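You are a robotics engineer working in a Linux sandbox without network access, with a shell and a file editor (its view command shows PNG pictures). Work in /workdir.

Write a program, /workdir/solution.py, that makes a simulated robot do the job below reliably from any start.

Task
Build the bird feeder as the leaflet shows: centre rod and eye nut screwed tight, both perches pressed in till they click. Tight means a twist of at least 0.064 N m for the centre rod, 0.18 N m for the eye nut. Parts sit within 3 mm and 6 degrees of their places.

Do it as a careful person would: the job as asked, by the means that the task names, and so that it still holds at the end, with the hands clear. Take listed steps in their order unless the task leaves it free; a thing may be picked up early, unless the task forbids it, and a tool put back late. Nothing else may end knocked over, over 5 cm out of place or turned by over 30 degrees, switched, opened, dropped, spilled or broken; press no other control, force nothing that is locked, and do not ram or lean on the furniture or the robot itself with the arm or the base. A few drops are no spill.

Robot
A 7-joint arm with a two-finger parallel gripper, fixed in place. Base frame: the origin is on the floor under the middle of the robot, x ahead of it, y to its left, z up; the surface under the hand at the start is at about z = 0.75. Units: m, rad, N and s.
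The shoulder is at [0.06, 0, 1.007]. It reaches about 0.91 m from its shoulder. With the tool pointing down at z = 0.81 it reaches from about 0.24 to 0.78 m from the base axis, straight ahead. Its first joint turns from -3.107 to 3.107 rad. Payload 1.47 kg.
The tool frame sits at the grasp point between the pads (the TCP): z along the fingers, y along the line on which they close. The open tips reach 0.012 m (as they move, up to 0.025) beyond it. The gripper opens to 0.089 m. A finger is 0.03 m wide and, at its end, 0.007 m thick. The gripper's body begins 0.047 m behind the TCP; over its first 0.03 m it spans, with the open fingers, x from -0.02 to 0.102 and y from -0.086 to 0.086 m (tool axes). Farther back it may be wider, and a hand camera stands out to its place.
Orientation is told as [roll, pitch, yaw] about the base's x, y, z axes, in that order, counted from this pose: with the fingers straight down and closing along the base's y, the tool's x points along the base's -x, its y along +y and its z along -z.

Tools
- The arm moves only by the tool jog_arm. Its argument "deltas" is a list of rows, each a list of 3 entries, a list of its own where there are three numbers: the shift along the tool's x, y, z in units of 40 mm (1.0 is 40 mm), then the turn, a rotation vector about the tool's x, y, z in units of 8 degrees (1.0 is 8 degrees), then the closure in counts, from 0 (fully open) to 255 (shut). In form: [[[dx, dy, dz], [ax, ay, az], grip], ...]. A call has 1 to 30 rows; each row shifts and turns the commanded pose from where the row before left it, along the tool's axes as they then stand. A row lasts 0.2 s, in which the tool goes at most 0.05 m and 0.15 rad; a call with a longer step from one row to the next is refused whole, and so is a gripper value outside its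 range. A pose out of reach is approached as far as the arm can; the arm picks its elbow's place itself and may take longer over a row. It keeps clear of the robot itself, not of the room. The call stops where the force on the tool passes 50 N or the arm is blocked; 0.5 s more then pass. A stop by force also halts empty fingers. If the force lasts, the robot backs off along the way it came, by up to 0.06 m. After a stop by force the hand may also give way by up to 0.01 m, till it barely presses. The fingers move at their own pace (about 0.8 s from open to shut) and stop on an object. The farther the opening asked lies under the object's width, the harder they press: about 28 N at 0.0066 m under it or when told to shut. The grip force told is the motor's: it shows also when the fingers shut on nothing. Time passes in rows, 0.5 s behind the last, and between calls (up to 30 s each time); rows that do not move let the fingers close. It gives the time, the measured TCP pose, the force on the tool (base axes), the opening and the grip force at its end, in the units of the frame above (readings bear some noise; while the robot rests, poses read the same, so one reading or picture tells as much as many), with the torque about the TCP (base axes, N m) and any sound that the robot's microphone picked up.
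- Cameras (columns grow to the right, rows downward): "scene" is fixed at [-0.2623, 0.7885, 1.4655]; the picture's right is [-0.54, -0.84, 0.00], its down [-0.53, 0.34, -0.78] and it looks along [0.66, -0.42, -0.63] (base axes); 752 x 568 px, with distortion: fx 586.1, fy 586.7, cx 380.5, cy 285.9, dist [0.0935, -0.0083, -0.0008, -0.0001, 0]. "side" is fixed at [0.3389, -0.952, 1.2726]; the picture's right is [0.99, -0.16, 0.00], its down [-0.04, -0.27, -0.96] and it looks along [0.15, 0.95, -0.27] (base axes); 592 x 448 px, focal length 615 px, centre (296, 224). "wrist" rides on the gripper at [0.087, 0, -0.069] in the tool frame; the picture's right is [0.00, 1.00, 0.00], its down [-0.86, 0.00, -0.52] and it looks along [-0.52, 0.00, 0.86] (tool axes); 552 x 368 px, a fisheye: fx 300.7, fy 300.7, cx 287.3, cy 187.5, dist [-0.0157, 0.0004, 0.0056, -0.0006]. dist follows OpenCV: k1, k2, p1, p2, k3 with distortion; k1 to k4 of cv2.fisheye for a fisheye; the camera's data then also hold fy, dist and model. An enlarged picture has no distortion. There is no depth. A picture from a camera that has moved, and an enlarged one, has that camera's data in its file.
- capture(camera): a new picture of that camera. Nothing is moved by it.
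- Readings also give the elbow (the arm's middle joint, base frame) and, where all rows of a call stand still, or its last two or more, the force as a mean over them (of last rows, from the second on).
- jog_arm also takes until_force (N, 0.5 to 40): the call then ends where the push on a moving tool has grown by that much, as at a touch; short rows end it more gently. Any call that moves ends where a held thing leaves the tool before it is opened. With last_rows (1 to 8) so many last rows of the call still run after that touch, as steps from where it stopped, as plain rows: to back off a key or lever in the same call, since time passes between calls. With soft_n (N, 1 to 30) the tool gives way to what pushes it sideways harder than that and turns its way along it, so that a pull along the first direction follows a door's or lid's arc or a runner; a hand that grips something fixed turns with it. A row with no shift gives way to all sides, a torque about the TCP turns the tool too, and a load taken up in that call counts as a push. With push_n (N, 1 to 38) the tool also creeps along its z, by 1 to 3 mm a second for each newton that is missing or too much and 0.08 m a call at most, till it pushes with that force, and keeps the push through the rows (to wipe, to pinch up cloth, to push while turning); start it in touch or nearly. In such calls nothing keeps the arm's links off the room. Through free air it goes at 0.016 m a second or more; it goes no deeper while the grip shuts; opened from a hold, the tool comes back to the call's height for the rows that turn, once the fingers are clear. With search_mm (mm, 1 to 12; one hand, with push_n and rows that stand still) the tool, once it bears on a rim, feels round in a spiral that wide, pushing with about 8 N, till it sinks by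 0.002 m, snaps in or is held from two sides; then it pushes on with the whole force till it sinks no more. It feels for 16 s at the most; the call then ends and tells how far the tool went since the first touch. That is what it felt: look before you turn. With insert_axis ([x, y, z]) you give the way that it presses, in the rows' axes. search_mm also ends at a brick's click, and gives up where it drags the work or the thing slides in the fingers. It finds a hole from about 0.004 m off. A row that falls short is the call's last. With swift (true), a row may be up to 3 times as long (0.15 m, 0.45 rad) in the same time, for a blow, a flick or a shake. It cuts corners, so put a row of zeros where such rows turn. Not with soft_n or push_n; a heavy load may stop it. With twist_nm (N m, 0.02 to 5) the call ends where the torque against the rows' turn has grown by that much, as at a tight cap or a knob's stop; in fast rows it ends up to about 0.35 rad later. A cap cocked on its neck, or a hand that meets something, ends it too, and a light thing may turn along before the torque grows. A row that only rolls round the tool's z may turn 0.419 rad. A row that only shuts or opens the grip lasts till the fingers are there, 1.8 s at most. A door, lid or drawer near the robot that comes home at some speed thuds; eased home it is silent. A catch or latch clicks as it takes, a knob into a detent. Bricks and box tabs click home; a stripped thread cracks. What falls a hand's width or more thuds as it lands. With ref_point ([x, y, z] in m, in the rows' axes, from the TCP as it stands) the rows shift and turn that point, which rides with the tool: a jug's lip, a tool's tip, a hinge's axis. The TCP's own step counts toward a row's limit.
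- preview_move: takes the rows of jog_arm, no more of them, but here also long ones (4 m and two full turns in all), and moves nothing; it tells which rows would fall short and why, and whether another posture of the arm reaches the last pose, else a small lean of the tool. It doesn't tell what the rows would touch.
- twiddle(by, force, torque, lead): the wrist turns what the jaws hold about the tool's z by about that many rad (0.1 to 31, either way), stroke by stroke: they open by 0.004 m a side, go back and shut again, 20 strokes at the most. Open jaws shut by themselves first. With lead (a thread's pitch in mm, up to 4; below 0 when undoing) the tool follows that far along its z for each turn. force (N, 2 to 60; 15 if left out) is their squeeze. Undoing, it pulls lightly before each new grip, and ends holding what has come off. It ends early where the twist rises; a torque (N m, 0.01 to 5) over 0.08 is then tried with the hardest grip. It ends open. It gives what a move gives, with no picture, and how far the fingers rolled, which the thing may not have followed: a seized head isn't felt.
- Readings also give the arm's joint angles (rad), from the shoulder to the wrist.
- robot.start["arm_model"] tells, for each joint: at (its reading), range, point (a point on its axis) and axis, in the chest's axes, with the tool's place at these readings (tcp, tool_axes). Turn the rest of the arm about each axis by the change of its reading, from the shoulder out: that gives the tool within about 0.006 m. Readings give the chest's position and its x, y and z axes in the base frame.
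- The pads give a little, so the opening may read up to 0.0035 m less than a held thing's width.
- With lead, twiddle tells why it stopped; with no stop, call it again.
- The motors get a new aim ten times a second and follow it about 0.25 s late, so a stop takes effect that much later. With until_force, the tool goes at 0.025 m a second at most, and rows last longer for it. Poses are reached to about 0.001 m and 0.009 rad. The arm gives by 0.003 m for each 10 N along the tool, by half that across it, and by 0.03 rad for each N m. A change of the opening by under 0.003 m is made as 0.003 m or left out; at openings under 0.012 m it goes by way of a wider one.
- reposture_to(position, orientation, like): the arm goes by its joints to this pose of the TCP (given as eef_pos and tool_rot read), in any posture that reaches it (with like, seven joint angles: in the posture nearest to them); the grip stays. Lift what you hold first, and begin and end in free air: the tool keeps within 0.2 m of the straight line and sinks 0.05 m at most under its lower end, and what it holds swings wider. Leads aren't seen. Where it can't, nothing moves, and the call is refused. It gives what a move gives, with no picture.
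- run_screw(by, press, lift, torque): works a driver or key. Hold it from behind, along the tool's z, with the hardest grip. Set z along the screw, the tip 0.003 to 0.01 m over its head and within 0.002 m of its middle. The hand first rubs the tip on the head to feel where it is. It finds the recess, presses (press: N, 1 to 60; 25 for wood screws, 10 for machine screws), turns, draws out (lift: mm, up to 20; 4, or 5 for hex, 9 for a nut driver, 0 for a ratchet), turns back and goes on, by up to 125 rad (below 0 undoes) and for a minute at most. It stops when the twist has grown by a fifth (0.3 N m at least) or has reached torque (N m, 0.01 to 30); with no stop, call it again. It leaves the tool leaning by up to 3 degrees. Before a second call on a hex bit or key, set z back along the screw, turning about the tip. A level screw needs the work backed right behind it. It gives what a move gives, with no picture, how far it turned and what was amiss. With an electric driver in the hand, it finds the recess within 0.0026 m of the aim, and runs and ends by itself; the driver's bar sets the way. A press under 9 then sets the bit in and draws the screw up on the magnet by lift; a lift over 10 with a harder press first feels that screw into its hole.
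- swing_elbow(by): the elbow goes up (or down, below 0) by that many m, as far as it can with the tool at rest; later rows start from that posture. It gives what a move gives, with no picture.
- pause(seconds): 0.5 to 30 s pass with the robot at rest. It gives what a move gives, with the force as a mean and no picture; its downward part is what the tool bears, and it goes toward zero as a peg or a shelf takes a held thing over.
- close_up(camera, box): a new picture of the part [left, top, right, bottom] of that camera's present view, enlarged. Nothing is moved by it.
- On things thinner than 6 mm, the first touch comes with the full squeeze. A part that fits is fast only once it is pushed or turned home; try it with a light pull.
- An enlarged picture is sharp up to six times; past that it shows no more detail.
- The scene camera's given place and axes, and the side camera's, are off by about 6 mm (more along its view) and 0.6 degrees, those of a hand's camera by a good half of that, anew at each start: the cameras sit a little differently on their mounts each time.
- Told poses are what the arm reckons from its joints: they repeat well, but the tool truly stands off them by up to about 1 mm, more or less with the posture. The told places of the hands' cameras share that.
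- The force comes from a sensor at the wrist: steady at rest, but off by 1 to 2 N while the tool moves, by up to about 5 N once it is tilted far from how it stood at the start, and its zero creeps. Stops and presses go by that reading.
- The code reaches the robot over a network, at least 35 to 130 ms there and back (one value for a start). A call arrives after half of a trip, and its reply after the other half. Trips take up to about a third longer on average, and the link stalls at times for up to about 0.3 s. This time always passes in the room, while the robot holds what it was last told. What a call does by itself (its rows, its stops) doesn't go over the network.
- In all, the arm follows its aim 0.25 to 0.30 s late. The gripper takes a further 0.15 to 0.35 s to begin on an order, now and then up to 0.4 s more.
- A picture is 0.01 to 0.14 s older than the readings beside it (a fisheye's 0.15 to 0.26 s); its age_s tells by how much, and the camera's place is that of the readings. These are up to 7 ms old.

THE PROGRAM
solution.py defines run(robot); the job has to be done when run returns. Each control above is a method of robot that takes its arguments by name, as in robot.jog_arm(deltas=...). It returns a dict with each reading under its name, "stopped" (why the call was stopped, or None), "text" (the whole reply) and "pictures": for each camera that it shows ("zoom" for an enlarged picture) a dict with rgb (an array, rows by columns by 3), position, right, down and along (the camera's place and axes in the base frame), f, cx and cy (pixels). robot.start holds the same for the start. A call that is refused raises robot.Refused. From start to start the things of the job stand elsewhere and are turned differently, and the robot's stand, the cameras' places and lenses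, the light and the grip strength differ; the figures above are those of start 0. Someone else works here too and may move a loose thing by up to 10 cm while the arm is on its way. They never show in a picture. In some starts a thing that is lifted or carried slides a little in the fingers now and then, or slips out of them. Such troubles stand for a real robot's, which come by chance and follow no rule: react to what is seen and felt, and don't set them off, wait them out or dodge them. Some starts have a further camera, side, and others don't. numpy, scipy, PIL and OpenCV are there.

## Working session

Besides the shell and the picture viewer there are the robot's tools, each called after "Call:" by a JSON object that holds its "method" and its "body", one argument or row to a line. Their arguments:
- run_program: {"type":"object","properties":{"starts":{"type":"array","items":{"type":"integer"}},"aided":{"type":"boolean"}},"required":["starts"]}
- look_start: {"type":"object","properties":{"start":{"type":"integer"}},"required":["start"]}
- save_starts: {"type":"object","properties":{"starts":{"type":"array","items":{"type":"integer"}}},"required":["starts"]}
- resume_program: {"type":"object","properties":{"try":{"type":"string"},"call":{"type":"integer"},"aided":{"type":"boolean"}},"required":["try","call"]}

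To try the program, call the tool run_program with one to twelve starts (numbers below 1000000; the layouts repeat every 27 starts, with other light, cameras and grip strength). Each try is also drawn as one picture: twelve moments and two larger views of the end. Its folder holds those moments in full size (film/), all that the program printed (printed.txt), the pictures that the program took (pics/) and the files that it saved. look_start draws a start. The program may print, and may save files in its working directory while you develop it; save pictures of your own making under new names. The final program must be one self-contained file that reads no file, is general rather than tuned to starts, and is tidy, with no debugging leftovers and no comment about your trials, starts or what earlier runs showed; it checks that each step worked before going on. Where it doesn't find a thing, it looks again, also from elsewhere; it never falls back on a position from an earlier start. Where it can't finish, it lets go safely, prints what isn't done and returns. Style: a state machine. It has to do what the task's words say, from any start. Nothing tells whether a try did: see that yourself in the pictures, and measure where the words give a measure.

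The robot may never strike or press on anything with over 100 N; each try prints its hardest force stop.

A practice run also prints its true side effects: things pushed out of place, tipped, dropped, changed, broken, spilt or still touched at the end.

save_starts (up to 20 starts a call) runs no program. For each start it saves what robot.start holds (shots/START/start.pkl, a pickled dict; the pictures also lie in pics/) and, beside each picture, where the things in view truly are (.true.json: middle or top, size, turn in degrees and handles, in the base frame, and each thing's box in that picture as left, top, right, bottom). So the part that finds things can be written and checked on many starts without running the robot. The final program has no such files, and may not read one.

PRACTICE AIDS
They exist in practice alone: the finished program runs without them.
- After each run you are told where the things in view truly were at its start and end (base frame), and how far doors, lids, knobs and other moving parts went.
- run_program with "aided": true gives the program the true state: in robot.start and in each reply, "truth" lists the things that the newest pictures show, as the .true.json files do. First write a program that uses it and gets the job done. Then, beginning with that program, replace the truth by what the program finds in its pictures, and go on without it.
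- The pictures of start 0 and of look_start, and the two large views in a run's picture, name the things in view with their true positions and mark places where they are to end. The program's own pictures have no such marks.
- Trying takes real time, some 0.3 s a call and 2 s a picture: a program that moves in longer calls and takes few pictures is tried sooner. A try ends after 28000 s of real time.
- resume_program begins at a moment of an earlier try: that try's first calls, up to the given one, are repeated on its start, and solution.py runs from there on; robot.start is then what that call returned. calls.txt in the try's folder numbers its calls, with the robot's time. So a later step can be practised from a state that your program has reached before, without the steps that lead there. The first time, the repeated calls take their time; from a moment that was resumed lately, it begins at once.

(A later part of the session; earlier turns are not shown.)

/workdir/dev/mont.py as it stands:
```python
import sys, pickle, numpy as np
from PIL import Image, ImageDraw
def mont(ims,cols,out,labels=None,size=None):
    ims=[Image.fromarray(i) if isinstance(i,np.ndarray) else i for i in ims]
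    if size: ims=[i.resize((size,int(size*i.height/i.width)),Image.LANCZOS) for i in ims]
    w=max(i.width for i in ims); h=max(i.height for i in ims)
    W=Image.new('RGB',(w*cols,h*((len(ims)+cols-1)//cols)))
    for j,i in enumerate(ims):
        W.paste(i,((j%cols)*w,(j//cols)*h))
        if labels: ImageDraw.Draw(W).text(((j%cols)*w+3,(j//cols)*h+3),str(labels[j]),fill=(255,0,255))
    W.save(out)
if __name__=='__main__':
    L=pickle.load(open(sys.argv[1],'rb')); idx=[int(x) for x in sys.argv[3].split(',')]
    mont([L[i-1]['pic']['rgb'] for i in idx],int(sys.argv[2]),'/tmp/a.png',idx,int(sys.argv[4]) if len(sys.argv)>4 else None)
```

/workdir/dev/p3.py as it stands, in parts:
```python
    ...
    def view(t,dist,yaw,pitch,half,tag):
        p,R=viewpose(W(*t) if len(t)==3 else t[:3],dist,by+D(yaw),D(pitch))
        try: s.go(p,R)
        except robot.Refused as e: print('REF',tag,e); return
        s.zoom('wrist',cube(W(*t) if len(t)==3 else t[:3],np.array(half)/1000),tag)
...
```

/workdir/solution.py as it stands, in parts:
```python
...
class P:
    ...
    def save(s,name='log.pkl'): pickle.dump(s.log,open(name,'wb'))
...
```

```bash
mkdir -p /workdir/dev/src; cd /workdir
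cd dev/src; cat > a_geometry.py <<'E'
"""Builds the bird feeder of the leaflet with one arm, a hand camera and a wrist force sensor.

Lengths are in mm and poses are 4 x 4 matrices; only the class Arm speaks the robot's units.
"""
import itertools

import cv2
import numpy as np
from scipy.ndimage import gaussian_filter1d
from scipy.spatial import ConvexHull
from scipy.spatial.transform import Rotation

# ----------------------------------------------------------------------------------------------
# Geometry
# ----------------------------------------------------------------------------------------------
X, Y, Z = np.eye(3)
rad = np.radians


def unit(vector):
    return np.asarray(vector, float) / (np.linalg.norm(vector) + 1e-12)


def shift(x, y=None, z=None):
    pose = np.eye(4)
    pose[:3, 3] = x if y is None else (x, y, z)
    return pose


def turn(rotation_vector):
    pose = np.eye(4)
    pose[:3, :3] = cv2.Rodrigues(np.asarray(rotation_vector, float))[0]
    return pose


def frame(origin, y_axis, z_axis):
    """The pose with this origin and z axis whose y axis is nearest to y_axis."""
    pose = shift(origin)
    z_axis = unit(z_axis)
    x_axis = unit(np.cross(y_axis, z_axis))
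    pose[:3, :3] = np.column_stack([x_axis, np.cross(z_axis, x_axis), z_axis])
    return pose


def motion(six):
    """A small motion from three shifts and a rotation vector."""
    return shift(six[:3]) @ turn(six[3:])


def inverse(pose):
    result = np.eye(4)
    result[:3, :3] = pose[:3, :3].T
    result[:3, 3] = -pose[:3, :3].T @ pose[:3, 3]
    return result


def apply(pose, points):
    return np.asarray(points, float) @ pose[:3, :3].T + pose[:3, 3]


def rotation_vector(pose):
    return Rotation.from_matrix(pose[:3, :3]).as_rotvec()


def difference(a, b):
    """The motion, as six numbers in a's axes, that takes pose a to pose b."""
    step = inverse(a) @ b
    return np.concatenate([step[:3, 3], rotation_vector(step)])


def apart(a, b):
    """The distance and the angle between two poses."""
    six = difference(a, b)
    return np.linalg.norm(six[:3]), np.linalg.norm(six[3:])


def between(a, b, share):
    return a @ motion(difference(a, b) * share)


def raised(pose, height):
    return shift(0, 0, height) @ pose


def heading(vector):
    return np.arctan2(vector[1], vector[0])


def angle_between(a, b):
    return np.arccos(np.clip(unit(a) @ unit(b), -1, 1))


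def ring(centre, radius, axis=Z, count=24):
    angles = np.arange(count) * 2 * np.pi / count
    axes = frame(centre, Y if abs(axis[1]) < 0.9 else X, axis)
    return apply(axes, np.column_stack([np.cos(angles), np.sin(angles), 0 * angles]) * radius)


def rectangle(x, y, z, length, width):
    signs = np.array([(-1, -1, 0), (1, -1, 0), (1, 1, 0), (-1, 1, 0)])
    return signs * (length / 2, width / 2, 0) + (x, y, z)


class Solid:
    """A convex body."""

    def __init__(self, corners):
        hull = ConvexHull(corners)
        self.corners = hull.points[hull.vertices]
        self.triangles = hull.points[hull.simplices]
        planes = np.unique(hull.equations.round(5), axis=0)
        self.normals, self.offsets = planes[:, :3], planes[:, 3]
        self.centre = self.corners.mean(0)
        self.radius = np.linalg.norm(self.corners - self.centre, axis=1).max()

    def distance(self, points):
        """A lower bound of the distance of points, negative inside."""
        return (points @ self.normals.T + self.offsets).max(1)

    def hides(self, eye, points, skin):
        """Whether the body, grown by skin, cuts the lines from the eye to the points."""
        start = self.normals @ eye + self.offsets - skin
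        slope = (points - eye) @ self.normals.T
        cut = -start / np.where(np.abs(slope) < 1e-9, 1e-9, slope)
        enter = np.where(slope <= -1e-9, cut, 0).max(1)
        leave = np.minimum(np.where(slope > -1e-9, cut, 1).min(1), 1)
        return enter < leave

    def surface(self, spacing):
        """Points spread over the faces."""
        points = [self.corners]
        for a, b, c in self.triangles:
            count = int(max(np.linalg.norm([a - b, b - c, c - a], axis=1)) / spacing) + 1
            u, v = np.mgrid[:count + 1, :count + 1].reshape(2, -1, 1) / count
            points.append((a + u * (b - a) + v * (c - a))[(u + v)[:, 0] <= 1.0001])
        points = np.concatenate(points)
        cells = np.floor(points / (0.7 * spacing)).astype(int)
        return np.concatenate([self.corners, points[np.unique(cells, axis=0, return_index=True)[1]]])


class Shape:
    """A rigid thing: convex solids, and the straight and round outlines that a camera sees."""

    def __init__(self):
        self.solids, self.lines, self.tubes = [], [], []
        self._cloud = None

    def loop(self, points):
        self.lines += list(zip(points, np.roll(points, -1, axis=0)))
        return self

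    def prism(self, outline, sweep, drawn=True):
        outline = np.asarray(outline, float)
        self.solids.append(Solid(np.concatenate([outline, outline + sweep])))
        if drawn:
            self.loop(outline).loop(outline + sweep)
            self.lines += list(zip(outline, outline + sweep))
        return self

    def box(self, x, y, z, length, width, height, drawn=True):
        return self.prism(rectangle(x, y, z, length, width), height * Z, drawn)

    def cylinder(self, a, b, radius, ends=True):
        a, b = np.asarray(a, float), np.asarray(b, float)
        self.prism(ring(a, radius, unit(b - a), 16), b - a, drawn=False)
        self.tubes.append((a, b, radius))
        if ends:
            self.loop(ring(a, radius, unit(b - a), 32)).loop(ring(b, radius, unit(b - a), 32))
        return self

    @property
    def corners(self):
        return np.concatenate([solid.corners for solid in self.solids])

    @property
    def cloud(self):
        if self._cloud is None:
            self._cloud = np.concatenate([solid.surface(3.0) for solid in self.solids])
        return self._cloud

    def distance(self, points, limit=30.0):
        """The least distance of the points, counted up to the limit."""
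        for solid in self.solids:
            near = points[np.abs(points - solid.centre).max(1) < solid.radius + max(limit, 0)]
            if len(near):
                limit = min(limit, solid.distance(near).min())
        return limit

    def hides(self, eye, points, skin):
        hidden = np.zeros(len(points), bool)
        rays = points - eye
        rays /= np.linalg.norm(rays, axis=1, keepdims=True)
        for solid in self.solids:
            near = np.linalg.norm(np.cross(rays, solid.centre - eye), axis=1) < solid.radius + 2 * abs(skin)
            if near.any():
                hidden[near] |= solid.hides(eye, points[near], skin)
        return hidden

    def outline(self, eye):
        """The lines of the shape with the flanks of its tubes, as seen from the eye."""
        lines = list(self.lines)
        for a, b, radius in self.tubes:
            axis = unit(b - a)
            out = eye - a - axis * ((eye - a) @ axis)
            lean = min(radius / (np.linalg.norm(out) + 1e-9), 1.0)
            if lean < 0.8:
                for side in (-1, 1):
                    flank = lean * unit(out) + side * np.sqrt(1 - lean ** 2) * np.cross(axis, unit(out))
                    lines.append((a + radius * flank, b + radius * flank))
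        return np.array(lines, float)


E
cat > c_vision.py <<'E'
# ----------------------------------------------------------------------------------------------
# Fitting shapes to pictures
# ----------------------------------------------------------------------------------------------
class View:
    """A picture without distortion, the pose of its camera, and the things that block its sight."""

    def __init__(self, rgb, focal, centre, pose, blockers=()):
        self.rgb, self.focal, self.centre, self.pose = rgb, focal, np.asarray(centre, float), pose
        self.blockers = list(blockers)
        self.size = np.array(rgb.shape[1::-1])
        self.tones = np.log(cv2.GaussianBlur(rgb.astype(np.float32), (0, 0), 0.8) + 25)

    @property
    def eye(self):
        return self.pose[:3, 3]

    def project(self, points):
        local = apply(inverse(self.pose), points)
        return local[..., :2] / np.maximum(local[..., 2:], 1.0) * self.focal + self.centre

    def shows(self, pixels, margin=0):
        return ((pixels >= margin) & (pixels <= self.size - 1 - margin)).all(-1)

    def rays(self, pixels):
        flat = (np.asarray(pixels, float) - self.centre) / self.focal
        return np.concatenate([flat, np.ones_like(flat[..., :1])], -1) @ self.pose[:3, :3].T

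    def on_level(self, pixels, height):
        """Where the rays through these pixels meet a level plane."""
        rays = self.rays(pixels)
        return self.eye + rays * ((height - self.eye[2]) / np.minimum(rays[..., 2:], -1e-3))

    def hidden(self, points, others=(), skin=1.0):
        hidden = np.zeros(len(points), bool)
        for shape, pose in [*self.blockers, *others]:
            back = inverse(pose)
            hidden |= shape.hides(apply(back, self.eye), apply(back, points), skin)
        return hidden

    def silhouette(self, shape, pose):
        mask = np.zeros(self.rgb.shape[:2], np.uint8)
        for solid in shape.solids:
            corners = apply(pose, solid.corners)
            corners = corners[apply(inverse(self.pose), corners)[:, 2] > 8]
            if len(corners) > 2:
                pixels = np.clip(self.project(corners), -8000, 8000).round().astype(np.int32)
                cv2.fillConvexPoly(mask, cv2.convexHull(pixels), 1)
        return mask.astype(bool)


class Probes:
    """Short scans across the visible outlines of a shape, and the edges that they meet."""

    SPACING = 7.0
    FAINT = 0.018

    def __init__(self, shape, pose, view, others, span):
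        self.span = span
        eye = apply(inverse(pose), view.eye)
        lines = shape.outline(eye)
        ends = view.project(apply(pose, lines))
        counts = np.clip(np.linalg.norm(ends[:, 1] - ends[:, 0], axis=1) / self.SPACING, 1, 150).astype(int)
        index = np.repeat(np.arange(len(lines)), counts)
        share = np.concatenate([(np.arange(count) + 0.5) / count for count in counts])[:, None]
        points = lines[index, 0] * (1 - share) + lines[index, 1] * share
        pixels = view.project(apply(pose, points))
        keep = view.shows(pixels, 3)
        if keep.any():
            keep[keep] = ~shape.hides(eye, points[keep], -0.25) & ~view.hidden(apply(pose, points[keep]), others, 0.3)
        self.points, self.pixels, index = points[keep], pixels[keep], index[keep]
        along = ends[index, 1] - ends[index, 0]
        length = np.linalg.norm(along, axis=1, keepdims=True) + 1e-9
        self.worth = np.minimum(length[:, 0] / self.SPACING, 1.0)
        along /= length
        self.across = along[:, ::-1] * (1, -1)
        self.slopes = np.zeros((len(index), 6))
        for k, step in enumerate(np.diag([0.01] * 3 + [1e-4] * 3)):
            moved = view.project(apply(pose @ motion(step), self.points))
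            self.slopes[:, k] = ((moved - self.pixels) * self.across).sum(1) / step[k]
        self.strength = self.scan(view, along) if len(index) else np.zeros((0, 2 * span + 1))

    def scan(self, view, along):
        steps = np.arange(-self.span - 1, self.span + 2)[None, :, None]
        profile = 0
        for side in (-2.5, 0, 2.5):
            where = ((self.pixels + side * along)[:, None] + steps * self.across[:, None]).astype(np.float32)
            profile += cv2.remap(view.tones, where, None, cv2.INTER_LINEAR, borderMode=cv2.BORDER_REPLICATE) / 3
        change = (profile[:, 2:] - profile[:, :-2]) / 2
        grey = change.mean(2, keepdims=True)
        return np.sqrt(grey[..., 0] ** 2 + 4 * ((change - grey) ** 2).mean(2))

    def peaks(self):
        """For each scan, how much of an edge each pixel is, from 0 to 1."""
        strength = np.pad(self.strength, ((0, 0), (1, 1)), mode="edge")
        top = (self.strength > strength[:, :-2]) & (self.strength >= strength[:, 2:])
        return top * self.strength ** 2 / (self.strength ** 2 + self.FAINT ** 2) * self.worth[:, None]

    def nearest(self, width):
        """The offset of the edge that each scan meets near its middle, and its weight."""
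        peaks = self.peaks()
        steps = np.arange(-self.span, self.span + 1)
        best = np.clip((peaks * self.strength ** 0.5 * np.exp(-0.5 * (steps / width) ** 2)).argmax(1),
                       1, 2 * self.span - 1)
        rows = np.arange(len(best))
        low, mid, high = (self.strength[rows, best + k] for k in (-1, 0, 1))
        fine = np.clip(0.5 * (low - high) / np.minimum(low - 2 * mid + high, -1e-9), -0.5, 0.5)
        return steps[best] + fine, peaks[rows, best]


def search_edges(probes, spread, tries=2500):
    """The motion within the spread that puts the most scans on an edge."""
    span = probes[0].span
    peaks = np.concatenate([probe.peaks() for probe in probes])
    slopes = np.concatenate([probe.slopes for probe in probes])
    thin = len(peaks) // 500 + 1
    peaks, slopes = np.pad(peaks[::thin], ((0, 0), (1, 1))), slopes[::thin]
    rows = np.arange(len(peaks))
    chance = np.random.default_rng(0)
    moves, scale, blur = np.zeros((1, 6)), 0.5, max(span / 9, 1.2)
    while True:
        blurred = gaussian_filter1d(peaks, blur, axis=1, mode="constant") * blur * 2.5
        blurred = np.tanh(1.3 * blurred)
        blurred[:, [0, -1]] = 0
        fresh = moves[chance.integers(len(moves), size=tries)] + chance.normal(size=(tries, 6)) * spread * scale
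        moves = np.concatenate([moves, np.clip(fresh, -1.3 * spread, 1.3 * spread)])
        columns = np.clip(np.rint(moves @ slopes.T).astype(int) + span + 1, 0, 2 * span + 2)
        score = blurred[rows, columns].mean(1) - 0.008 * ((moves / (spread + 1e-9)) ** 2).sum(1)
        moves = moves[np.argsort(-score)[:20]]
        scale, blur, tries = scale * 0.4, max(blur * 0.6, 1.2), 800
        if scale < 0.02:
            return moves[0]


def fit(shape, pose, views, spread, others=(), search=True):
    """Moves a shape, by about the spread (mm, degrees; own axes), till its outlines lie on edges.

    Returns the pose, the share of the outline that found an edge, and the length of that outline.
    """
    spread = np.concatenate([spread[:3], rad(spread[3:])])
    start = pose
    if search:
        probes = [Probes(shape, pose, view, others, 2) for view in views]
        sway = np.concatenate([np.linalg.norm(probe.slopes * spread, axis=1) for probe in probes])
        if len(sway) < 6:
            return pose, 0.0, 0
        span = int(np.clip(np.percentile(sway, 90) * 1.1, 5, 110))
        pose = pose @ motion(search_edges([Probes(shape, pose, view, others, span) for view in views], spread))
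    stiffness = 1 / (spread + 1e-6) ** 2
    for width in (3.0, 2.0, 1.5, 1.2, 1.2):
        probes = [Probes(shape, pose, view, others, 6) for view in views]
        if sum(len(probe.points) for probe in probes) < 6:
            return pose, 0.0, 0
        offsets, weights = np.concatenate([probe.nearest(width) for probe in probes], axis=1)
        slopes = np.concatenate([probe.slopes for probe in probes])
        step = np.zeros(6)
        for _ in range(4):
            trust = weights / (1 + ((offsets - slopes @ step) / (0.6 * width)) ** 2) ** 2
            step = np.linalg.solve(slopes.T * trust @ slopes + np.diag(stiffness),
                                   slopes.T * trust @ offsets - stiffness * difference(start, pose))
        pose = pose @ motion(step)
    worth = sum(probe.worth.sum() for probe in probes)
    return pose, (weights * np.exp(-0.5 * ((offsets - slopes @ step) / 1.5) ** 2)).sum() / worth, worth


E
cd ..; cat > core.py <<'E'
import glob,os
_d=os.path.dirname(os.path.abspath(__file__))
for _f in sorted(glob.glob(_d+'/src/*.py')):
    exec(compile(open(_f).read(),_f,'exec'))
import pickle
from mont import mont
def campose(z):
    T=np.eye(4); T[:3,:3]=Rotation.from_matrix(np.array([z['right'],z['down'],z['along']]).T).as_matrix(); T[:3,3]=np.array(z['position'])*1000; return T
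def draw(view,items,others=(),k=1,im=None,col=(0,255,255)):
    im=cv2.resize(view.rgb,None,fx=k,fy=k,interpolation=cv2.INTER_CUBIC) if im is None else im
    for sh,T in items:
        pr=Probes(sh,T,view,others,2)
        for u in pr.pixels: cv2.circle(im,tuple(int(round(((a+0.5)*k-0.5)*8)) for a in u),6,col,-1,cv2.LINE_AA,3)
    return im
E
cat > fitfloor.py <<'E'
from core import *
from scipy.optimize import least_squares
L=pickle.load(open('/workdir/runs/004_start0/log.pkl','rb'))
def floor(p):
    s=Shape(); z=18
    s.loop(rectangle(0,0,z,240,190)).loop(rectangle(0,0,z,p[0],p[1]))
    for k in(-1,1):
        s.loop(rectangle(k*p[2],0,z,p[3],p[4])).loop(rectangle(0,k*p[5],z,p[6],p[7])).loop(ring((k*p[8],0,z),p[9],Z,48))
    return s
p=np.array([88.4,36.4,56,12.4,60.4,59,124.4,6.4,94,17.2])
B=shift(474,388.5,762)@turn(Z*rad(-45))
V=[];Ts=[]
for i in range(11,23):
    l=L[i]; z=l['pic']; v=View(z['rgb'],z['f'],(z['cx'],z['cy']),campose(z))
    T,sc,n=fit(floor(p),B,[v],(6,6,6,0.7,0.7,0.7)); print(i,round(sc,2),round(n),(difference(B,T)*[1,1,1,57,57,57]).round(2))
    V.append(v);Ts.append(T)
for it in range(3):
    data=[]
    for v,T in zip(V,Ts):
        sh=floor(p); pr=Probes(sh,T,v,(),6); o,w=pr.nearest(2.)
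        # param derivative
        lines=sh.outline(0); ends=v.project(apply(T,lines))
        counts=np.clip(np.linalg.norm(ends[:,1]-ends[:,0],axis=1)/7,1,150).astype(int); index=np.repeat(np.arange(len(lines)),counts)
        share=np.concatenate([(np.arange(c)+.5)/c for c in counts])[:,None]
        pts=lambda L_:L_[index,0]*(1-share)+L_[index,1]*share
        keep=v.shows(v.project(apply(T,pts(lines))),3)
        Jp=np.array([((v.project(apply(T,pts(floor(p+0.01*e).outline(0))[keep]))-pr.pixels)*pr.across).sum(1)/0.01 for e in np.eye(len(p))]).T
        data.append((o,w,pr.slopes,Jp))
    def res(x):
        return np.concatenate([np.sqrt(w)*(o-J@x[10+6*k:16+6*k]-Jp@x[:10]) for k,(o,w,J,Jp) in enumerate(data)])
    x=least_squares(res,np.zeros(10+6*len(V)),loss='cauchy',f_scale=0.5).x
    p=p+x[:10]; Ts=[T@motion(x[10+6*k:16+6*k]) for k,T in enumerate(Ts)]
    print(p.round(2),np.median(abs(res(x))))
# hand-eye
def res(x):
    Bq=B@motion(np.r_[x[6:9],0,0,x[9]]); out=[]
    for v,T in list(zip(V,Ts))[::2]:
        out.append(difference(Bq,v.pose@motion(x[:6])@inverse(v.pose)@T)*[1,1,1,200,200,200])
    return np.concatenate(out)
r=least_squares(res,np.zeros(10)); print(r.x.round(4)); print(r.fun.reshape(-1,6).round(2))
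np.save('/tmp/x0.npy',r.x)
mont([draw(V[k],[(floor(p),Ts[k])]) for k in (0,1,6,7,10,11)],3,'/tmp/a.png')
E
time python3 fitfloor.py
```

```text
11 0.94 441 [-3.9  -2.43 -0.99 -0.17 -0.1   0.2 ]
12 0.98 541 [-4.37 -2.57 -1.08 -0.25 -0.08  0.21]
13 0.93 451 [-0.13 -2.49 -1.92  0.03 -0.11  0.1 ]
14 0.98 544 [-0.33 -3.12 -2.2   0.01 -0.13  0.15]
15 0.91 441 [-0.08  2.41 -1.28  0.15  0.16  0.28]
16 0.98 538 [ 0.69  1.52 -1.42  0.05  0.22  0.12]
17 0.94 478 [-2.91 -2.13 -2.1  -0.34 -0.06  0.07]
18 0.98 562 [-3.21 -2.38 -2.62 -0.52  0.04  0.08]
19 0.93 478 [-0.71  1.39 -2.04  0.09 -0.01  0.03]
20 0.98 564 [-0.79  1.35 -2.44 -0.2   0.23  0.04]
21 0.95 486 [-6.04  0.78 -0.97 -0.08  0.1   0.38]
22 0.98 518 [-5.64  0.96 -0.65 -0.06  0.16  0.39]
[ 88.13  36.34  55.82  12.39  60.18  58.85 123.91   6.3   93.66  17.07] 0.13826190031615926
[ 88.13  36.34  55.83  12.39  60.18  58.85 123.9    6.29  93.66  17.07] 0.13320908561976985
[ 88.13  36.34  55.82  12.39  60.18  58.85 123.9    6.29  93.66  17.07] 0.13323131956363374
[-8.0790e-01 -1.2553e+00 -2.4551e+00 -8.0000e-04 -4.0000e-03 -0.0000e+00
 -2.1447e+00 -2.0480e-01  3.5830e-01  1.7000e-03]
[[ 0.42 -0.    0.28 -0.07 -0.04 -0.11]
 [-0.18 -0.13 -0.58 -0.01  0.26 -0.41]
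 [-0.09  0.41  0.03 -0.19  0.37  0.29]
 [ 0.2   0.33  0.13 -0.72 -0.01 -0.1 ]
 [ 0.42 -0.59  0.18 -0.67 -0.25 -0.25]
 [-0.77 -0.02 -0.04  0.1   0.09  0.57]]
real	0m4.084s
user	0m6.242s
sys	0m0.235s
```

```bash
cd /workdir/dev/src; cat > d_arm.py <<'E'
# ----------------------------------------------------------------------------------------------
# The arm
# ----------------------------------------------------------------------------------------------
DOWN = turn(np.pi * Y)
WIDE_OPEN = 88.8


class Setback(Exception):
    """A step did not go as planned."""


class Kinematics:
    """The arm's joint model, for telling which poses it reaches and how the wrist has to turn."""

    def __init__(self, start):
        model = start["arm_model"]
        chest = shift(np.array(start["chest position"]) * 1000)
        chest[:3, :3] = np.array(start["chest axes"]).T
        self.zero = np.array(model["at"])
        self.low, self.high = np.array(model["range"]).T
        self.points = apply(chest, np.array(model["point"]) * 1000)
        self.axes = np.array([unit(chest[:3, :3] @ axis) for axis in model["axis"]])
        self.tool = chest @ frame(np.array(model["tcp"]) * 1000, *model["tool_axes"][1:])

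    def forward(self, joints):
        """The tool's pose, and how it moves with each joint."""
        pose = np.eye(4)
        points, axes = np.empty((2, 7, 3))
        for k in range(7):
            points[k], axes[k] = apply(pose, self.points[k]), pose[:3, :3] @ self.axes[k]
            step = turn(self.axes[k] * (joints[k] - self.zero[k]))
            step[:3, 3] = self.points[k] - step[:3, :3] @ self.points[k]
            pose = pose @ step
        pose = pose @ self.tool
        return pose, np.vstack([np.cross(axes, pose[:3, 3] - points).T / 300, axes.T])

    def solve(self, pose, seed=None):
        """Joint angles with the elbow up that reach the pose with room to spare, or None."""
        if seed is None:
            bearing = heading(pose[:3, 3] - 250 * pose[:3, 2] - self.points[0])
            seed = np.array([bearing, 0.4, 0, 1.5, 0, 1.1, 0])
            seed[6] = rotation_vector(inverse(self.forward(seed)[0]) @ pose)[2]
        joints = np.array(seed, float)
        moving = [0, 1, 3, 4, 5, 6]
        for _ in range(30):
            now, slopes = self.forward(joints)
            error = np.concatenate([(pose - now)[:3, 3] / 300, cv2.Rodrigues(pose[:3, :3] @ now[:3, :3].T)[0][:, 0]])
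            if np.linalg.norm(error) < 1e-3:
                joints[6] = (joints[6] + np.pi) % (2 * np.pi) - np.pi
                roomy = (joints > self.low + 0.1).all() and (joints < self.high - 0.1).all()
                return joints if roomy and joints[3] > 0.3 and abs(joints[4]) < 2.0 else None
            slopes = slopes[:, moving]
            step = np.linalg.solve(slopes.T @ slopes + 1e-3 * np.eye(6), slopes.T @ error)
            joints[moving] += step * min(1.0, 0.5 / np.abs(step).max())
        return None


class Arm:
    """Moves the tool to poses and keeps the newest readings."""

    ROW_SHIFT, ROW_TURN, ROWS = 40.0, rad(8), 30

    def __init__(self, robot):
        self.robot = robot
        self.reply = robot.start
        self.kinematics = Kinematics(robot.start)
        self.aim = self.pose
        self.closure = 0
        self.sounds = ""

    @property
    def pose(self):
        pose = shift(np.array(self.reply["eef_pos"]) * 1000)
        pose[:3, :3] = Rotation.from_euler("xyz", self.reply["tool_rot"]).as_matrix()
        return pose @ DOWN

    @property
    def gap(self):
        return self.reply["finger_gap"] * 1000

    @property
    def force(self):
        return np.array(self.reply.get("mean force", self.reply["wrist_force"]))

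    @property
    def joints(self):
        return np.array(self.reply["joint angles"])

    def call(self, control, **arguments):
        try:
            self.reply = getattr(self.robot, control)(**arguments)
        except self.robot.Refused as refusal:
            raise Setback(f"{control} was refused: {refusal}") from refusal
        self.sounds += " ".join(line for line in self.reply["text"].splitlines() if "sound" in line or "heard" in line)
        return self.reply["stopped"]

    def follow(self, waypoints, step=35.0, swing=0.13, **options):
        """Goes straight from waypoint to waypoint. Returns why it stopped early, or None."""
        path = [self.aim]
        for goal in waypoints:
            start = path[-1]
            distance, angle = apart(start, goal)
            count = max(1, int(np.ceil(max(distance / step, angle / swing) - 1e-6)))
            path += [between(start, goal, (k + 1) / count) for k in range(count)]
        for first in range(0, len(path) - 1, self.ROWS):
            piece = path[first:first + self.ROWS + 1]
            moves = [difference(a, b) for a, b in itertools.pairwise(piece)]
            rows = [[(move[:3] / self.ROW_SHIFT).tolist(), (move[3:] / self.ROW_TURN).tolist(), self.closure]
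                    for move in moves]
            stopped = self.call("jog_arm", deltas=rows, **options)
            self.aim = piece[-1]
            if stopped:
                self.aim = self.nearest_on(piece)
                return stopped
        return None

    def nearest_on(self, path):
        """Where on a path that was cut short the commanded pose has stayed."""
        pose = self.pose
        poses = [between(a, b, share) for a, b in itertools.pairwise(path) for share in np.linspace(0, 1, 21)]
        nearest = min(poses, key=lambda other: np.dot(apart(pose, other), (1, 100)))
        return nearest if np.dot(apart(pose, nearest), (1, 100)) < 4 else pose

    def move(self, *waypoints, step=35.0, **options):
        """Goes through free air."""
        stopped = self.follow(waypoints, step, **options)
        if stopped:
            raise Setback(f"the arm was stopped: {stopped}")
        distance, angle = apart(self.pose, self.aim)
        if distance > 1.5 or angle > 0.014:
            self.aim = self.pose
            if self.follow(waypoints[-1:], step, **options) or apart(self.pose, waypoints[-1])[0] > 4:
                self.aim = self.pose
                raise Setback("the arm does not reach its aim")

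    def rest(self, rows=2, **options):
        return self.follow([self.aim] * rows, **options)

    def set_gap(self, gap):
        self.closure = int(np.clip(round(255 * (1 - gap / WIDE_OPEN)), 0, 255))
        self.rest(1)

    def reposture(self, pose, joints):
        stopped = self.call("reposture_to", position=(pose[:3, 3] / 1000).tolist(), like=joints.tolist(),
                            orientation=Rotation.from_matrix((pose @ DOWN)[:3, :3]).as_euler("xyz").tolist())
        self.aim = self.pose if stopped else pose
        if stopped:
            raise Setback(f"the arm was stopped: {stopped}")

    def route(self, start, goal):
        """A straight way on which the tool turns as the joints allow."""
        first, last = self.kinematics.solve(start), self.kinematics.solve(goal)
        if last is None:
            raise Setback("a pose is out of reach")
        first = self.joints if first is None else first
        count = int(max(apart(start, goal)[0] / 35, np.abs(last - first)[4:].max() / 0.12)) + 1
        way = []
        for share in np.arange(1, count) / count:
            pose = self.kinematics.forward(first + share * (last - first))[0]
            pose[:3, 3] = start[:3, 3] + share * (goal - start)[:3, 3]
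            way.append(pose)
        return way + [goal]


E
cat > b_shapes.py <<'E'
# ----------------------------------------------------------------------------------------------
# The kit and the gripper. The board's frame lies on its top, under the middle of the feeder floor.
# ----------------------------------------------------------------------------------------------
FLOOR_TOP = 18.0


def floor_shape():
    shape = Shape().box(0, 0, 0, 240, 190, FLOOR_TOP, drawn=False)
    shape.loop(rectangle(0, 0, FLOOR_TOP, 240.6, 190.6)).loop(rectangle(0, 0, FLOOR_TOP, 88.4, 36.4))
    for side in (-1, 1):
        shape.loop(rectangle(side * 56, 0, FLOOR_TOP, 12.4, 60.4))
        shape.loop(rectangle(0, side * 59, FLOOR_TOP, 124.4, 6.4))
        shape.loop(ring((side * 94, 0, FLOOR_TOP), 17.2, count=36))
    return shape


def tip_depth(gap):
    """How far the finger tips reach beyond the tool's origin."""
    return np.sqrt(55 ** 2 - (gap / 2 - 9) ** 2) - 30.1
E
cd ..; cat > p5.py <<'E'
import pickle
def run(robot):
    a=Arm(robot); tr=robot.start['truth']; log=[]
    fl=[x for x in tr if 'perch' in x['name']][0]; rod=[x for x in tr if 'rod' in x['name']][0]
    B=turn(Z*rad(fl['yaw'])); B[:3,3]=np.array(rod['centre'])*1000-B[:3,:3]@[-175,-105,0]; B[2,3]=762
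    B=B@shift(-2.1,-0.2,0)
    CAM=frame((87,0,-69),(-0.856,0,-0.517),(-0.517,0,0.856))
    def travel(T):
        h=max(T[2,3],a.aim[2,3],1000); u=a.aim.copy(); u[2,3]=h; v=T.copy(); v[2,3]=h
        a.move(u,*a.route(u,v),T)
    def zoom(cam,c,h,tag):
        pts=np.array([np.array(c)+np.array(s)*h for s in itertools.product((-1,1),repeat=3)])
        if cam=='wrist': C=a.pose@CAM; f=300.7; cc=(287.3,187.5); sz=(552,368)
        else:
            z=robot.start['pictures'][cam]; C=frame(z['position']*1000,z['down'],z['along']); f=z['f']; cc=(z['cx'],z['cy']); sz=z['rgb'].shape[1::-1]
        Xc=apply(inverse(C),pts); uv=Xc[:,:2]/Xc[:,2:]
        if cam=='wrist': r=np.linalg.norm(uv,axis=1,keepdims=True); uv=uv*np.arctan(r)/r
        uv=uv*f+cc
        box=[int(x) for x in (*np.maximum(uv.min(0),0),*np.minimum(uv.max(0),sz))]
        try: r=robot.close_up(camera=cam,box=box)
        except robot.Refused as e: print(tag,e); return
        log.append(dict(pic=r['pictures']['zoom'],tag=tag,cam=cam,tool=a.pose,gap=a.gap))
    def view(t,dist,yaw,pitch,h,tag):
        t=apply(B,t); R=turn(Z*(heading(B[:3,0])+rad(yaw)+np.pi))@DOWN@turn(Y*rad(pitch))
        T=shift(t-(R@CAM)[:3,2]*dist-(R@CAM)[:3,3])@R
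        try: travel(T)
        except Setback as e: print(tag,yaw,e); return
        print(tag,yaw,a.joints,a.kinematics.solve(T).round(2))
        zoom('wrist',t,np.array(h),tag)
    L=lambda n:apply(inverse(B),np.array([x for x in tr if n in x['name']][0]['centre'])*1000)
    view(L('roof'),300,-60,0,(85,85,10),'roof')
    view(L('roof'),300,-160,-15,(85,85,10),'roof')
    view(L('roof'),300,180,-25,(85,85,10),'roof')
    view((50,-85,25),170,0,-15,(12,12,8),'clip')
    view((50,-85,25),170,180,-15,(12,12,8),'clip')
    view((0,0,15),190,90,-10,(12,12,12),'stud')
    view((0,0,15),300,90,-10,(60,60,12),'floor')
    view((-175,40,5),260,0,-10,(12,12,12),'peg')
    view((260,-27,10),190,180,-15,(25,25,10),'perchrest')
    view((155,-33,16),190,0,-10,(22,22,16),'cup')
    for tag,pos,yaw,zt,w,lift in (('gable',(-255,-10),90,112-20,12,70),('pane',(-295,83),180,64-15,3,60),('trough',(300,-95),180,32-12,6,60),('rod',(-175,-105),90,105,12,50),('perch',(310,-45),180,6,9,50)):
        T=B@shift(*pos,zt+tip_depth(w))@turn(Z*rad(yaw))@DOWN
        travel(raised(T,60)); a.set_gap(w+14); a.move(T,step=15); print(tag,a.force); a.set_gap(0); print(tag,a.gap,a.reply['grip_force'],a.force,difference(T,a.pose).round(3))
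        zoom('wrist',apply(a.pose,(0,0,50)),np.array((40,40,40)),tag+'held0')
        a.move(raised(T,lift),step=10); a.rest(3); print(tag,a.gap,a.force)
        zoom('wrist',apply(a.pose,(0,0,50)),np.array((40,40,40)),tag+'held')
        for cam in ('scene','side'):
            zoom(cam,apply(a.pose,(0,0,50 if tag in('gable','rod') else 25)),np.array((55,55,65)),tag)
        a.move(raised(T,22),step=10)
        print(a.follow([raised(T,-2)],step=2,until_force=6),difference(T,a.pose).round(3),a.force)
        print(a.reply['text'])
        a.set_gap(w+14); a.move(raised(T,60))
    pickle.dump(log,open('log.pkl','wb'))
E
cat src/*.py p5.py > ../solution.py
```

```text
(no output)
```

Call:
{"method": "run_program", "body": {
  "starts": [0],
  "aided": true
}}

```text
start 0: the program crashed; ended at 90 s after 36 calls; force stops 0; side effects: none; picture: runs/008_start0/film.png
truly, at the start (base frame, m): seed wedge middle [0.185, 0.66, 0.78], turned -163.0 degrees; gable wall middle [0.23, 0.619, 0.82], turned -45.0 degrees; clear pane middle [0.324, 0.656, 0.796], turned -45.0 degrees; trough board middle [0.59, 0.081, 0.78], turned -45.0 degrees; seed cup middle [0.56, 0.256, 0.778], turned 34.0 degrees; gable wall middle [0.286, 0.562, 0.82], turned 135.0 degrees; clear pane middle [0.352, 0.684, 0.796], turned -45.0 degrees; trough board middle [0.619, 0.11, 0.78], turned -45.0 degrees; seed cup middle [0.503, 0.565, 0.778], turned 60.0 degrees; feeder roof middle [0.776, 0.214, 0.79], turned 148.0 degrees; centre rod middle [0.276, 0.438, 0.835], turned -45.0 degrees; perch middle [0.661, 0.138, 0.775], turned -45.0 degrees; perch middle [0.687, 0.163, 0.775], turned -45.0 degrees; eye nut middle [0.215, 0.424, 0.769], turned -27.0 degrees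; feeder floor middle [0.474, 0.389, 0.778], turned -45.0 degrees; feeder project board middle [0.47, 0.385, 0.764], turned -45.0 degrees
truly, at the end (base frame, m): seed wedge middle [0.185, 0.66, 0.78], turned -163.0 degrees; gable wall middle [0.23, 0.619, 0.82], turned -45.0 degrees; clear pane middle [0.324, 0.656, 0.796], turned -45.0 degrees; trough board middle [0.59, 0.081, 0.78], turned -45.0 degrees; seed cup middle [0.56, 0.256, 0.778], turned 34.0 degrees; gable wall middle [0.286, 0.562, 0.82], turned 135.0 degrees; clear pane middle [0.352, 0.684, 0.796], turned -45.0 degrees; trough board middle [0.619, 0.11, 0.78], turned -45.0 degrees; seed cup middle [0.503, 0.565, 0.778], turned 60.0 degrees; feeder roof middle [0.776, 0.214, 0.79], turned 148.0 degrees; centre rod middle [0.276, 0.438, 0.835], turned -45.0 degrees; perch middle [0.661, 0.138, 0.775], turned -45.0 degrees; perch middle [0.687, 0.163, 0.775], turned -45.0 degrees; eye nut middle [0.215, 0.424, 0.769], turned -27.0 degrees; feeder floor middle [0.474, 0.389, 0.778], turned -45.0 degrees; feeder project board middle [0.47, 0.385, 0.764], turned -45.0 degrees
roof -60 a pose is out of reach
roof -160 [ 0.567  0.574 -0.138  1.349 -0.148  1.063 -2.183] [ 0.47  0.57  0.    1.35 -0.23  1.07 -2.14]
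roof 180 [ 0.731  0.778 -0.223  1.11  -0.284  1.19  -1.682] [ 0.6   0.77  0.    1.1  -0.46  1.22 -1.61]
clip 0 [ 1.004  0.291 -0.527  2.033  0.476  0.993  0.986] [0.51 0.25 0.   2.05 0.31 0.94 1.1 ]
clip 180 [ 1.103  0.199 -0.326  2.147 -0.269  0.822 -1.389] [ 0.79  0.19  0.    2.14 -0.36  0.84 -1.33]
stud 90 [ 1.051  0.703 -0.419  1.358  0.264  1.311 -0.178] [ 0.76  0.66  0.    1.37 -0.    1.29 -0.02]
floor 90 a pose is out of reach
peg 0 [ 1.318  0.604 -0.607  1.482  0.546  1.199  1.368] [0.87 0.52 0.   1.51 0.19 1.11 1.56]
perchrest 180 [ 0.791  0.494 -0.401  1.782 -0.082  0.813 -1.857] [ 0.44  0.46  0.    1.78 -0.33  0.84 -1.7 ]
cup 0 [ 0.981  0.625 -0.771  1.639  0.621  1.199  0.796] [0.37 0.48 0.   1.67 0.18 1.06 1.06]
gable [0.6 0.4 0. ]
gable 12.0 27.5 [ 0.48  0.2  -0.16] [ 0.118  0.278 -0.682 -0.002  0.    -0.002]
gable 12.0 [ 0.36 -0.52 -0.65]
None [ 0.26   0.419 -0.582  0.002  0.002 -0.002] [ 0.  -2.9  4.1]
clock: 86.8
eef_pos: [0.2845, 0.5632, 0.8794]
tool_rot: [-0.002, 0.002, 0.787]
wrist_force: [0.0, -2.9, 4.1]
moment: [-0.07, -0.03, -0.02]
finger_gap: 0.012
grip_force: 28.1
joint angles: [1.211, 0.541, -0.024, 1.557, 0.012, 1.047, -2.744]
elbow: [0.13, 0.1831, 1.231]
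joints allow a turn about the tool's z of: [6.283, -0.349]
chest position: [-0.0002, 0.0002, 1.007]
chest axes: [[1.0, 0.0, 0.0], [0.0, 1.0, 0.0001], [0.0, -0.0001, 1.0]]
Traceback (most recent call last):
  File "solution.py", line 602, in run
    travel(raised(T,60)); a.set_gap(w+14); a.move(T,step=15); print(tag,a.force); a.set_gap(0); print(tag,a.gap,a.reply['grip_force'],a.force,difference(T,a.pose).round(3))
    ~~~~~~^^^^^^^^^^^^^^
  File "solution.py", line 569, in travel
    a.move(u,*a.route(u,v),T)
              ~~~~~~~^^^^^
  File "solution.py", line 549, in route
    raise Setback("a pose is out of reach")
<run_path>.Setback: a pose is out of reach
```

```bash
cd /workdir; grep -v -E "^(chest|elbow|joint|clock|eef|tool_rot|wrist_f|moment|finger_|grip_f)" runs/008_start0/printed.txt
```

```text
roof -60 a pose is out of reach
roof -160 [ 0.567  0.574 -0.138  1.349 -0.148  1.063 -2.183] [ 0.47  0.57  0.    1.35 -0.23  1.07 -2.14]
roof 180 [ 0.731  0.778 -0.223  1.11  -0.284  1.19  -1.682] [ 0.6   0.77  0.    1.1  -0.46  1.22 -1.61]
clip 0 [ 1.004  0.291 -0.527  2.033  0.476  0.993  0.986] [0.51 0.25 0.   2.05 0.31 0.94 1.1 ]
clip 180 [ 1.103  0.199 -0.326  2.147 -0.269  0.822 -1.389] [ 0.79  0.19  0.    2.14 -0.36  0.84 -1.33]
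stud 90 [ 1.051  0.703 -0.419  1.358  0.264  1.311 -0.178] [ 0.76  0.66  0.    1.37 -0.    1.29 -0.02]
floor 90 a pose is out of reach
peg 0 [ 1.318  0.604 -0.607  1.482  0.546  1.199  1.368] [0.87 0.52 0.   1.51 0.19 1.11 1.56]
perchrest 180 [ 0.791  0.494 -0.401  1.782 -0.082  0.813 -1.857] [ 0.44  0.46  0.    1.78 -0.33  0.84 -1.7 ]
cup 0 [ 0.981  0.625 -0.771  1.639  0.621  1.199  0.796] [0.37 0.48 0.   1.67 0.18 1.06 1.06]
gable [0.6 0.4 0. ]
gable 12.0 27.5 [ 0.48  0.2  -0.16] [ 0.118  0.278 -0.682 -0.002  0.    -0.002]
gable 12.0 [ 0.36 -0.52 -0.65]
None [ 0.26   0.419 -0.582  0.002  0.002 -0.002] [ 0.  -2.9  4.1]
Traceback (most recent call last):
  File "solution.py", line 602, in run
    travel(raised(T,60)); a.set_gap(w+14); a.move(T,step=15); print(tag,a.force); a.set_gap(0); print(tag,a.gap,a.reply['grip_force'],a.force,difference(T,a.pose).round(3))
    ~~~~~~^^^^^^^^^^^^^^
  File "solution.py", line 569, in travel
    a.move(u,*a.route(u,v),T)
              ~~~~~~~^^^^^
  File "solution.py", line 549, in route
    raise Setback("a pose is out of reach")
<run_path>.Setback: a pose is out of reach
```

```bash
cd /workdir/dev; python3 - <<'E'
s=open('p5.py').read()
s=s.replace("h=max(T[2,3],a.aim[2,3],1000)","h=max(T[2,3],a.aim[2,3],970)").replace("view(L('roof'),300,-60,0","view(L('roof'),300,-40,0").replace("(0,0,15),300,90,-10","(0,0,15),300,-30,-10")
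s=s.replace("    pickle.dump(log,open('log.pkl','wb'))","        pickle.dump(log,open('log.pkl','wb'))").replace("B=B@shift(-2.1,-0.2,0)","B=B@shift(-1,-0.2,0)").replace("        print(a.reply['text'])\n","")
s=s.replace("(('gable',(-255,-10),90,112-20,12,70),","(('gable',(-255,-10),0*90+90,112-20,12,70),")
open('p5.py','w').write(s)
E
cat src/*.py p5.py > ../solution.py
```

```text
(no output)
```

Call:
{"method": "run_program", "body": {
  "starts": [20],
  "aided": true
}}

```text
start 20: the program ran to its end; ended at 197 s after 101 calls; force stops 0; side effects: none; picture: runs/009_start20/film.png
truly, at the start (base frame, m): seed wedge middle [0.357, 0.407, 0.78], turned -60.0 degrees; gable wall middle [0.5, 0.375, 0.82], turned -90.0 degrees; clear pane middle [0.593, 0.335, 0.796], turned -90.0 degrees; trough board middle [0.375, -0.26, 0.78], turned -90.0 degrees; seed cup middle [0.371, -0.148, 0.778], turned 74.0 degrees; gable wall middle [0.5, 0.295, 0.82], turned 90.0 degrees; clear pane middle [0.633, 0.335, 0.796], turned -90.0 degrees; trough board middle [0.415, -0.26, 0.78], turned -90.0 degrees; seed cup middle [0.367, -0.077, 0.778], turned -68.0 degrees; feeder roof middle [0.643, -0.305, 0.784], turned 74.0 degrees; centre rod middle [0.405, 0.215, 0.835], turned -90.0 degrees; perch middle [0.465, -0.27, 0.775], turned -90.0 degrees; perch middle [0.501, -0.27, 0.775], turned -90.0 degrees; eye nut middle [0.348, 0.143, 0.769], turned -165.0 degrees; feeder floor middle [0.51, 0.04, 0.778], turned -90.0 degrees; feeder project board middle [0.505, 0.04, 0.764], turned -90.0 degrees
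truly, at the end (base frame, m): seed wedge middle [0.357, 0.407, 0.78], turned -60.0 degrees; gable wall middle [0.5, 0.375, 0.82], turned -90.0 degrees; clear pane middle [0.596, 0.336, 0.796], turned -90.0 degrees; trough board middle [0.375, -0.26, 0.78], turned -90.0 degrees; seed cup middle [0.371, -0.148, 0.778], turned 74.0 degrees; gable wall middle [0.5, 0.295, 0.82], turned 90.0 degrees; clear pane middle [0.633, 0.335, 0.796], turned -90.0 degrees; trough board middle [0.415, -0.261, 0.78], turned -90.0 degrees; seed cup middle [0.367, -0.077, 0.778], turned -68.0 degrees; feeder roof middle [0.643, -0.305, 0.784], turned 74.0 degrees; centre rod middle [0.405, 0.215, 0.835], turned -89.0 degrees; perch middle [0.465, -0.27, 0.775], turned -90.0 degrees; perch middle [0.501, -0.27, 0.775], turned -90.0 degrees; eye nut middle [0.348, 0.143, 0.769], turned -165.0 degrees; feeder floor middle [0.51, 0.04, 0.778], turned -90.0 degrees; feeder project board middle [0.505, 0.04, 0.764], turned -90.0 degrees
roof -40 a pose is out of reach
roof -160 [ 0.269  0.319 -0.614  1.813 -0.03   0.904 -2.211] [-0.28  0.27  0.    1.81 -0.27  0.92 -2.05]
roof 180 [ 0.389  0.532 -0.649  1.634 -0.14   0.997 -1.676] [-0.13  0.45  0.    1.62 -0.5   1.07 -1.46]
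clip 0 [ 0.646 -0.199 -0.85   2.527  0.15   0.808  1.271] [-0.21 -0.14  0.    2.53  0.35  0.84  1.12]
clip 180 [ 1.267 -0.311 -1.089  2.512 -0.672  0.956 -0.916] [ 0.16 -0.15  0.    2.54 -0.36  0.82 -1.16]
stud 90 [ 0.972  0.475 -1.002  1.943  0.429  1.157 -0.236] [0.08 0.27 0.   1.96 0.02 1.08 0.07]
floor -30 [ 0.782 -0.41  -0.902  2.37  -0.195  0.97   2.11 ] [-0.19 -0.25  0.    2.37  0.2   0.97  1.79]
peg 0 [ 1.075  0.269 -0.918  2.005  0.466  0.99   1.484] [0.22 0.17 0.   2.02 0.21 0.92 1.66]
perchrest 180 [ 1.527 -0.356 -1.796  2.269 -0.813  0.89  -1.307] [-0.33  0.08  0.    2.31 -0.39  0.7  -1.61]
cup 0 [ 0.684  0.194 -1.108  2.222  0.412  0.953  0.888] [-0.4   0.08  0.    2.24  0.21  0.9   1.04]
gable [ 0.2 -0.1 -0.3]
gable 12.0 27.5 [ 0.03 -0.46 -0.23] [-0.4    0.3    0.118  0.     0.003  0.   ]
gable 12.0 [-0.01 -0.25 -0.9 ]
None [-0.7   -0.1    0.218  0.     0.003  0.   ] [-1.7 -1.   4.2]
pane [ 0.2 -0.6 -0.3]
pane 2.9 25.4 [ 0.06 -0.46 -0.32] [ 0.8   -0.4   -0.214 -0.     0.003  0.003]
pane 2.9 [ 0.19 -0.33 -0.72]
None [ 0.1   -0.3    0.186 -0.     0.003  0.003] [-0.3 -1.1  2.9]
trough [ 0.1 -0.3 -0.4]
trough 6.0 27.2 [ 0.06 -0.4  -0.41] [0.    0.2   0.572 0.002 0.    0.004]
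trough 6.0 [-0.09 -0.34 -0.6 ]
None [ 0.4   -0.4    0.772  0.002  0.     0.004] [-1.5  1.3  7. ]
rod [ 0.  -0.6 -0.3]
rod 5.7 27.0 [ 0.09 -1.24  2.99] [-1.6    1.    -1.882  0.007 -0.002 -0.002]
rod 5.7 [-0.18 -0.47 -1.15]
stopped in row 12: the force on the tool changed by as much as was asked; the commanded pose now lies on the row's line, as far along as the tool got [-1.4    0.2   -1.882  0.005  0.003 -0.002] [ 0.  -0.9  0.6]
perch [ 0.1 -0.8  0. ]
perch 8.8 27.9 [ 0.1  -0.59  0.05] [ 0.4   -0.5   -0.684 -0.004 -0.003 -0.   ]
perch 8.8 [-0.08 -0.47 -0.19]
None [ 0.6   -0.8   -0.784 -0.004 -0.003 -0.   ] [-1.4  1.3  4.5]
```

```bash
cd /workdir/dev; python3 - <<'E'
from core import *
L=pickle.load(open('/workdir/runs/009_start20/log.pkl','rb'))
print([(i,l['tag'],l['cam']) for i,l in enumerate(L)])
mont([l['pic']['rgb'] for l in L[:9]],3,'/tmp/a.png',list(range(9)),480)
idx=[i for i,l in enumerate(L) if i>8 and not l['tag'].endswith('0')]
mont([L[i]['pic']['rgb'] for i in idx],5,'/tmp/b.png',idx,400)
E
```

```text
[(0, 'roof', 'wrist'), (1, 'roof', 'wrist'), (2, 'clip', 'wrist'), (3, 'clip', 'wrist'), (4, 'stud', 'wrist'), (5, 'floor', 'wrist'), (6, 'peg', 'wrist'), (7, 'perchrest', 'wrist'), (8, 'cup', 'wrist'), (9, 'gableheld0', 'wrist'), (10, 'gableheld', 'wrist'), (11, 'gable', 'scene'), (12, 'gable', 'side'), (13, 'paneheld0', 'wrist'), (14, 'paneheld', 'wrist'), (15, 'pane', 'scene'), (16, 'pane', 'side'), (17, 'troughheld0', 'wrist'), (18, 'troughheld', 'wrist'), (19, 'trough', 'scene'), (20, 'trough', 'side'), (21, 'rodheld0', 'wrist'), (22, 'rodheld', 'wrist'), (23, 'rod', 'scene'), (24, 'rod', 'side'), (25, 'perchheld0', 'wrist'), (26, 'perchheld', 'wrist'), (27, 'perch', 'scene'), (28, 'perch', 'side')]
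```

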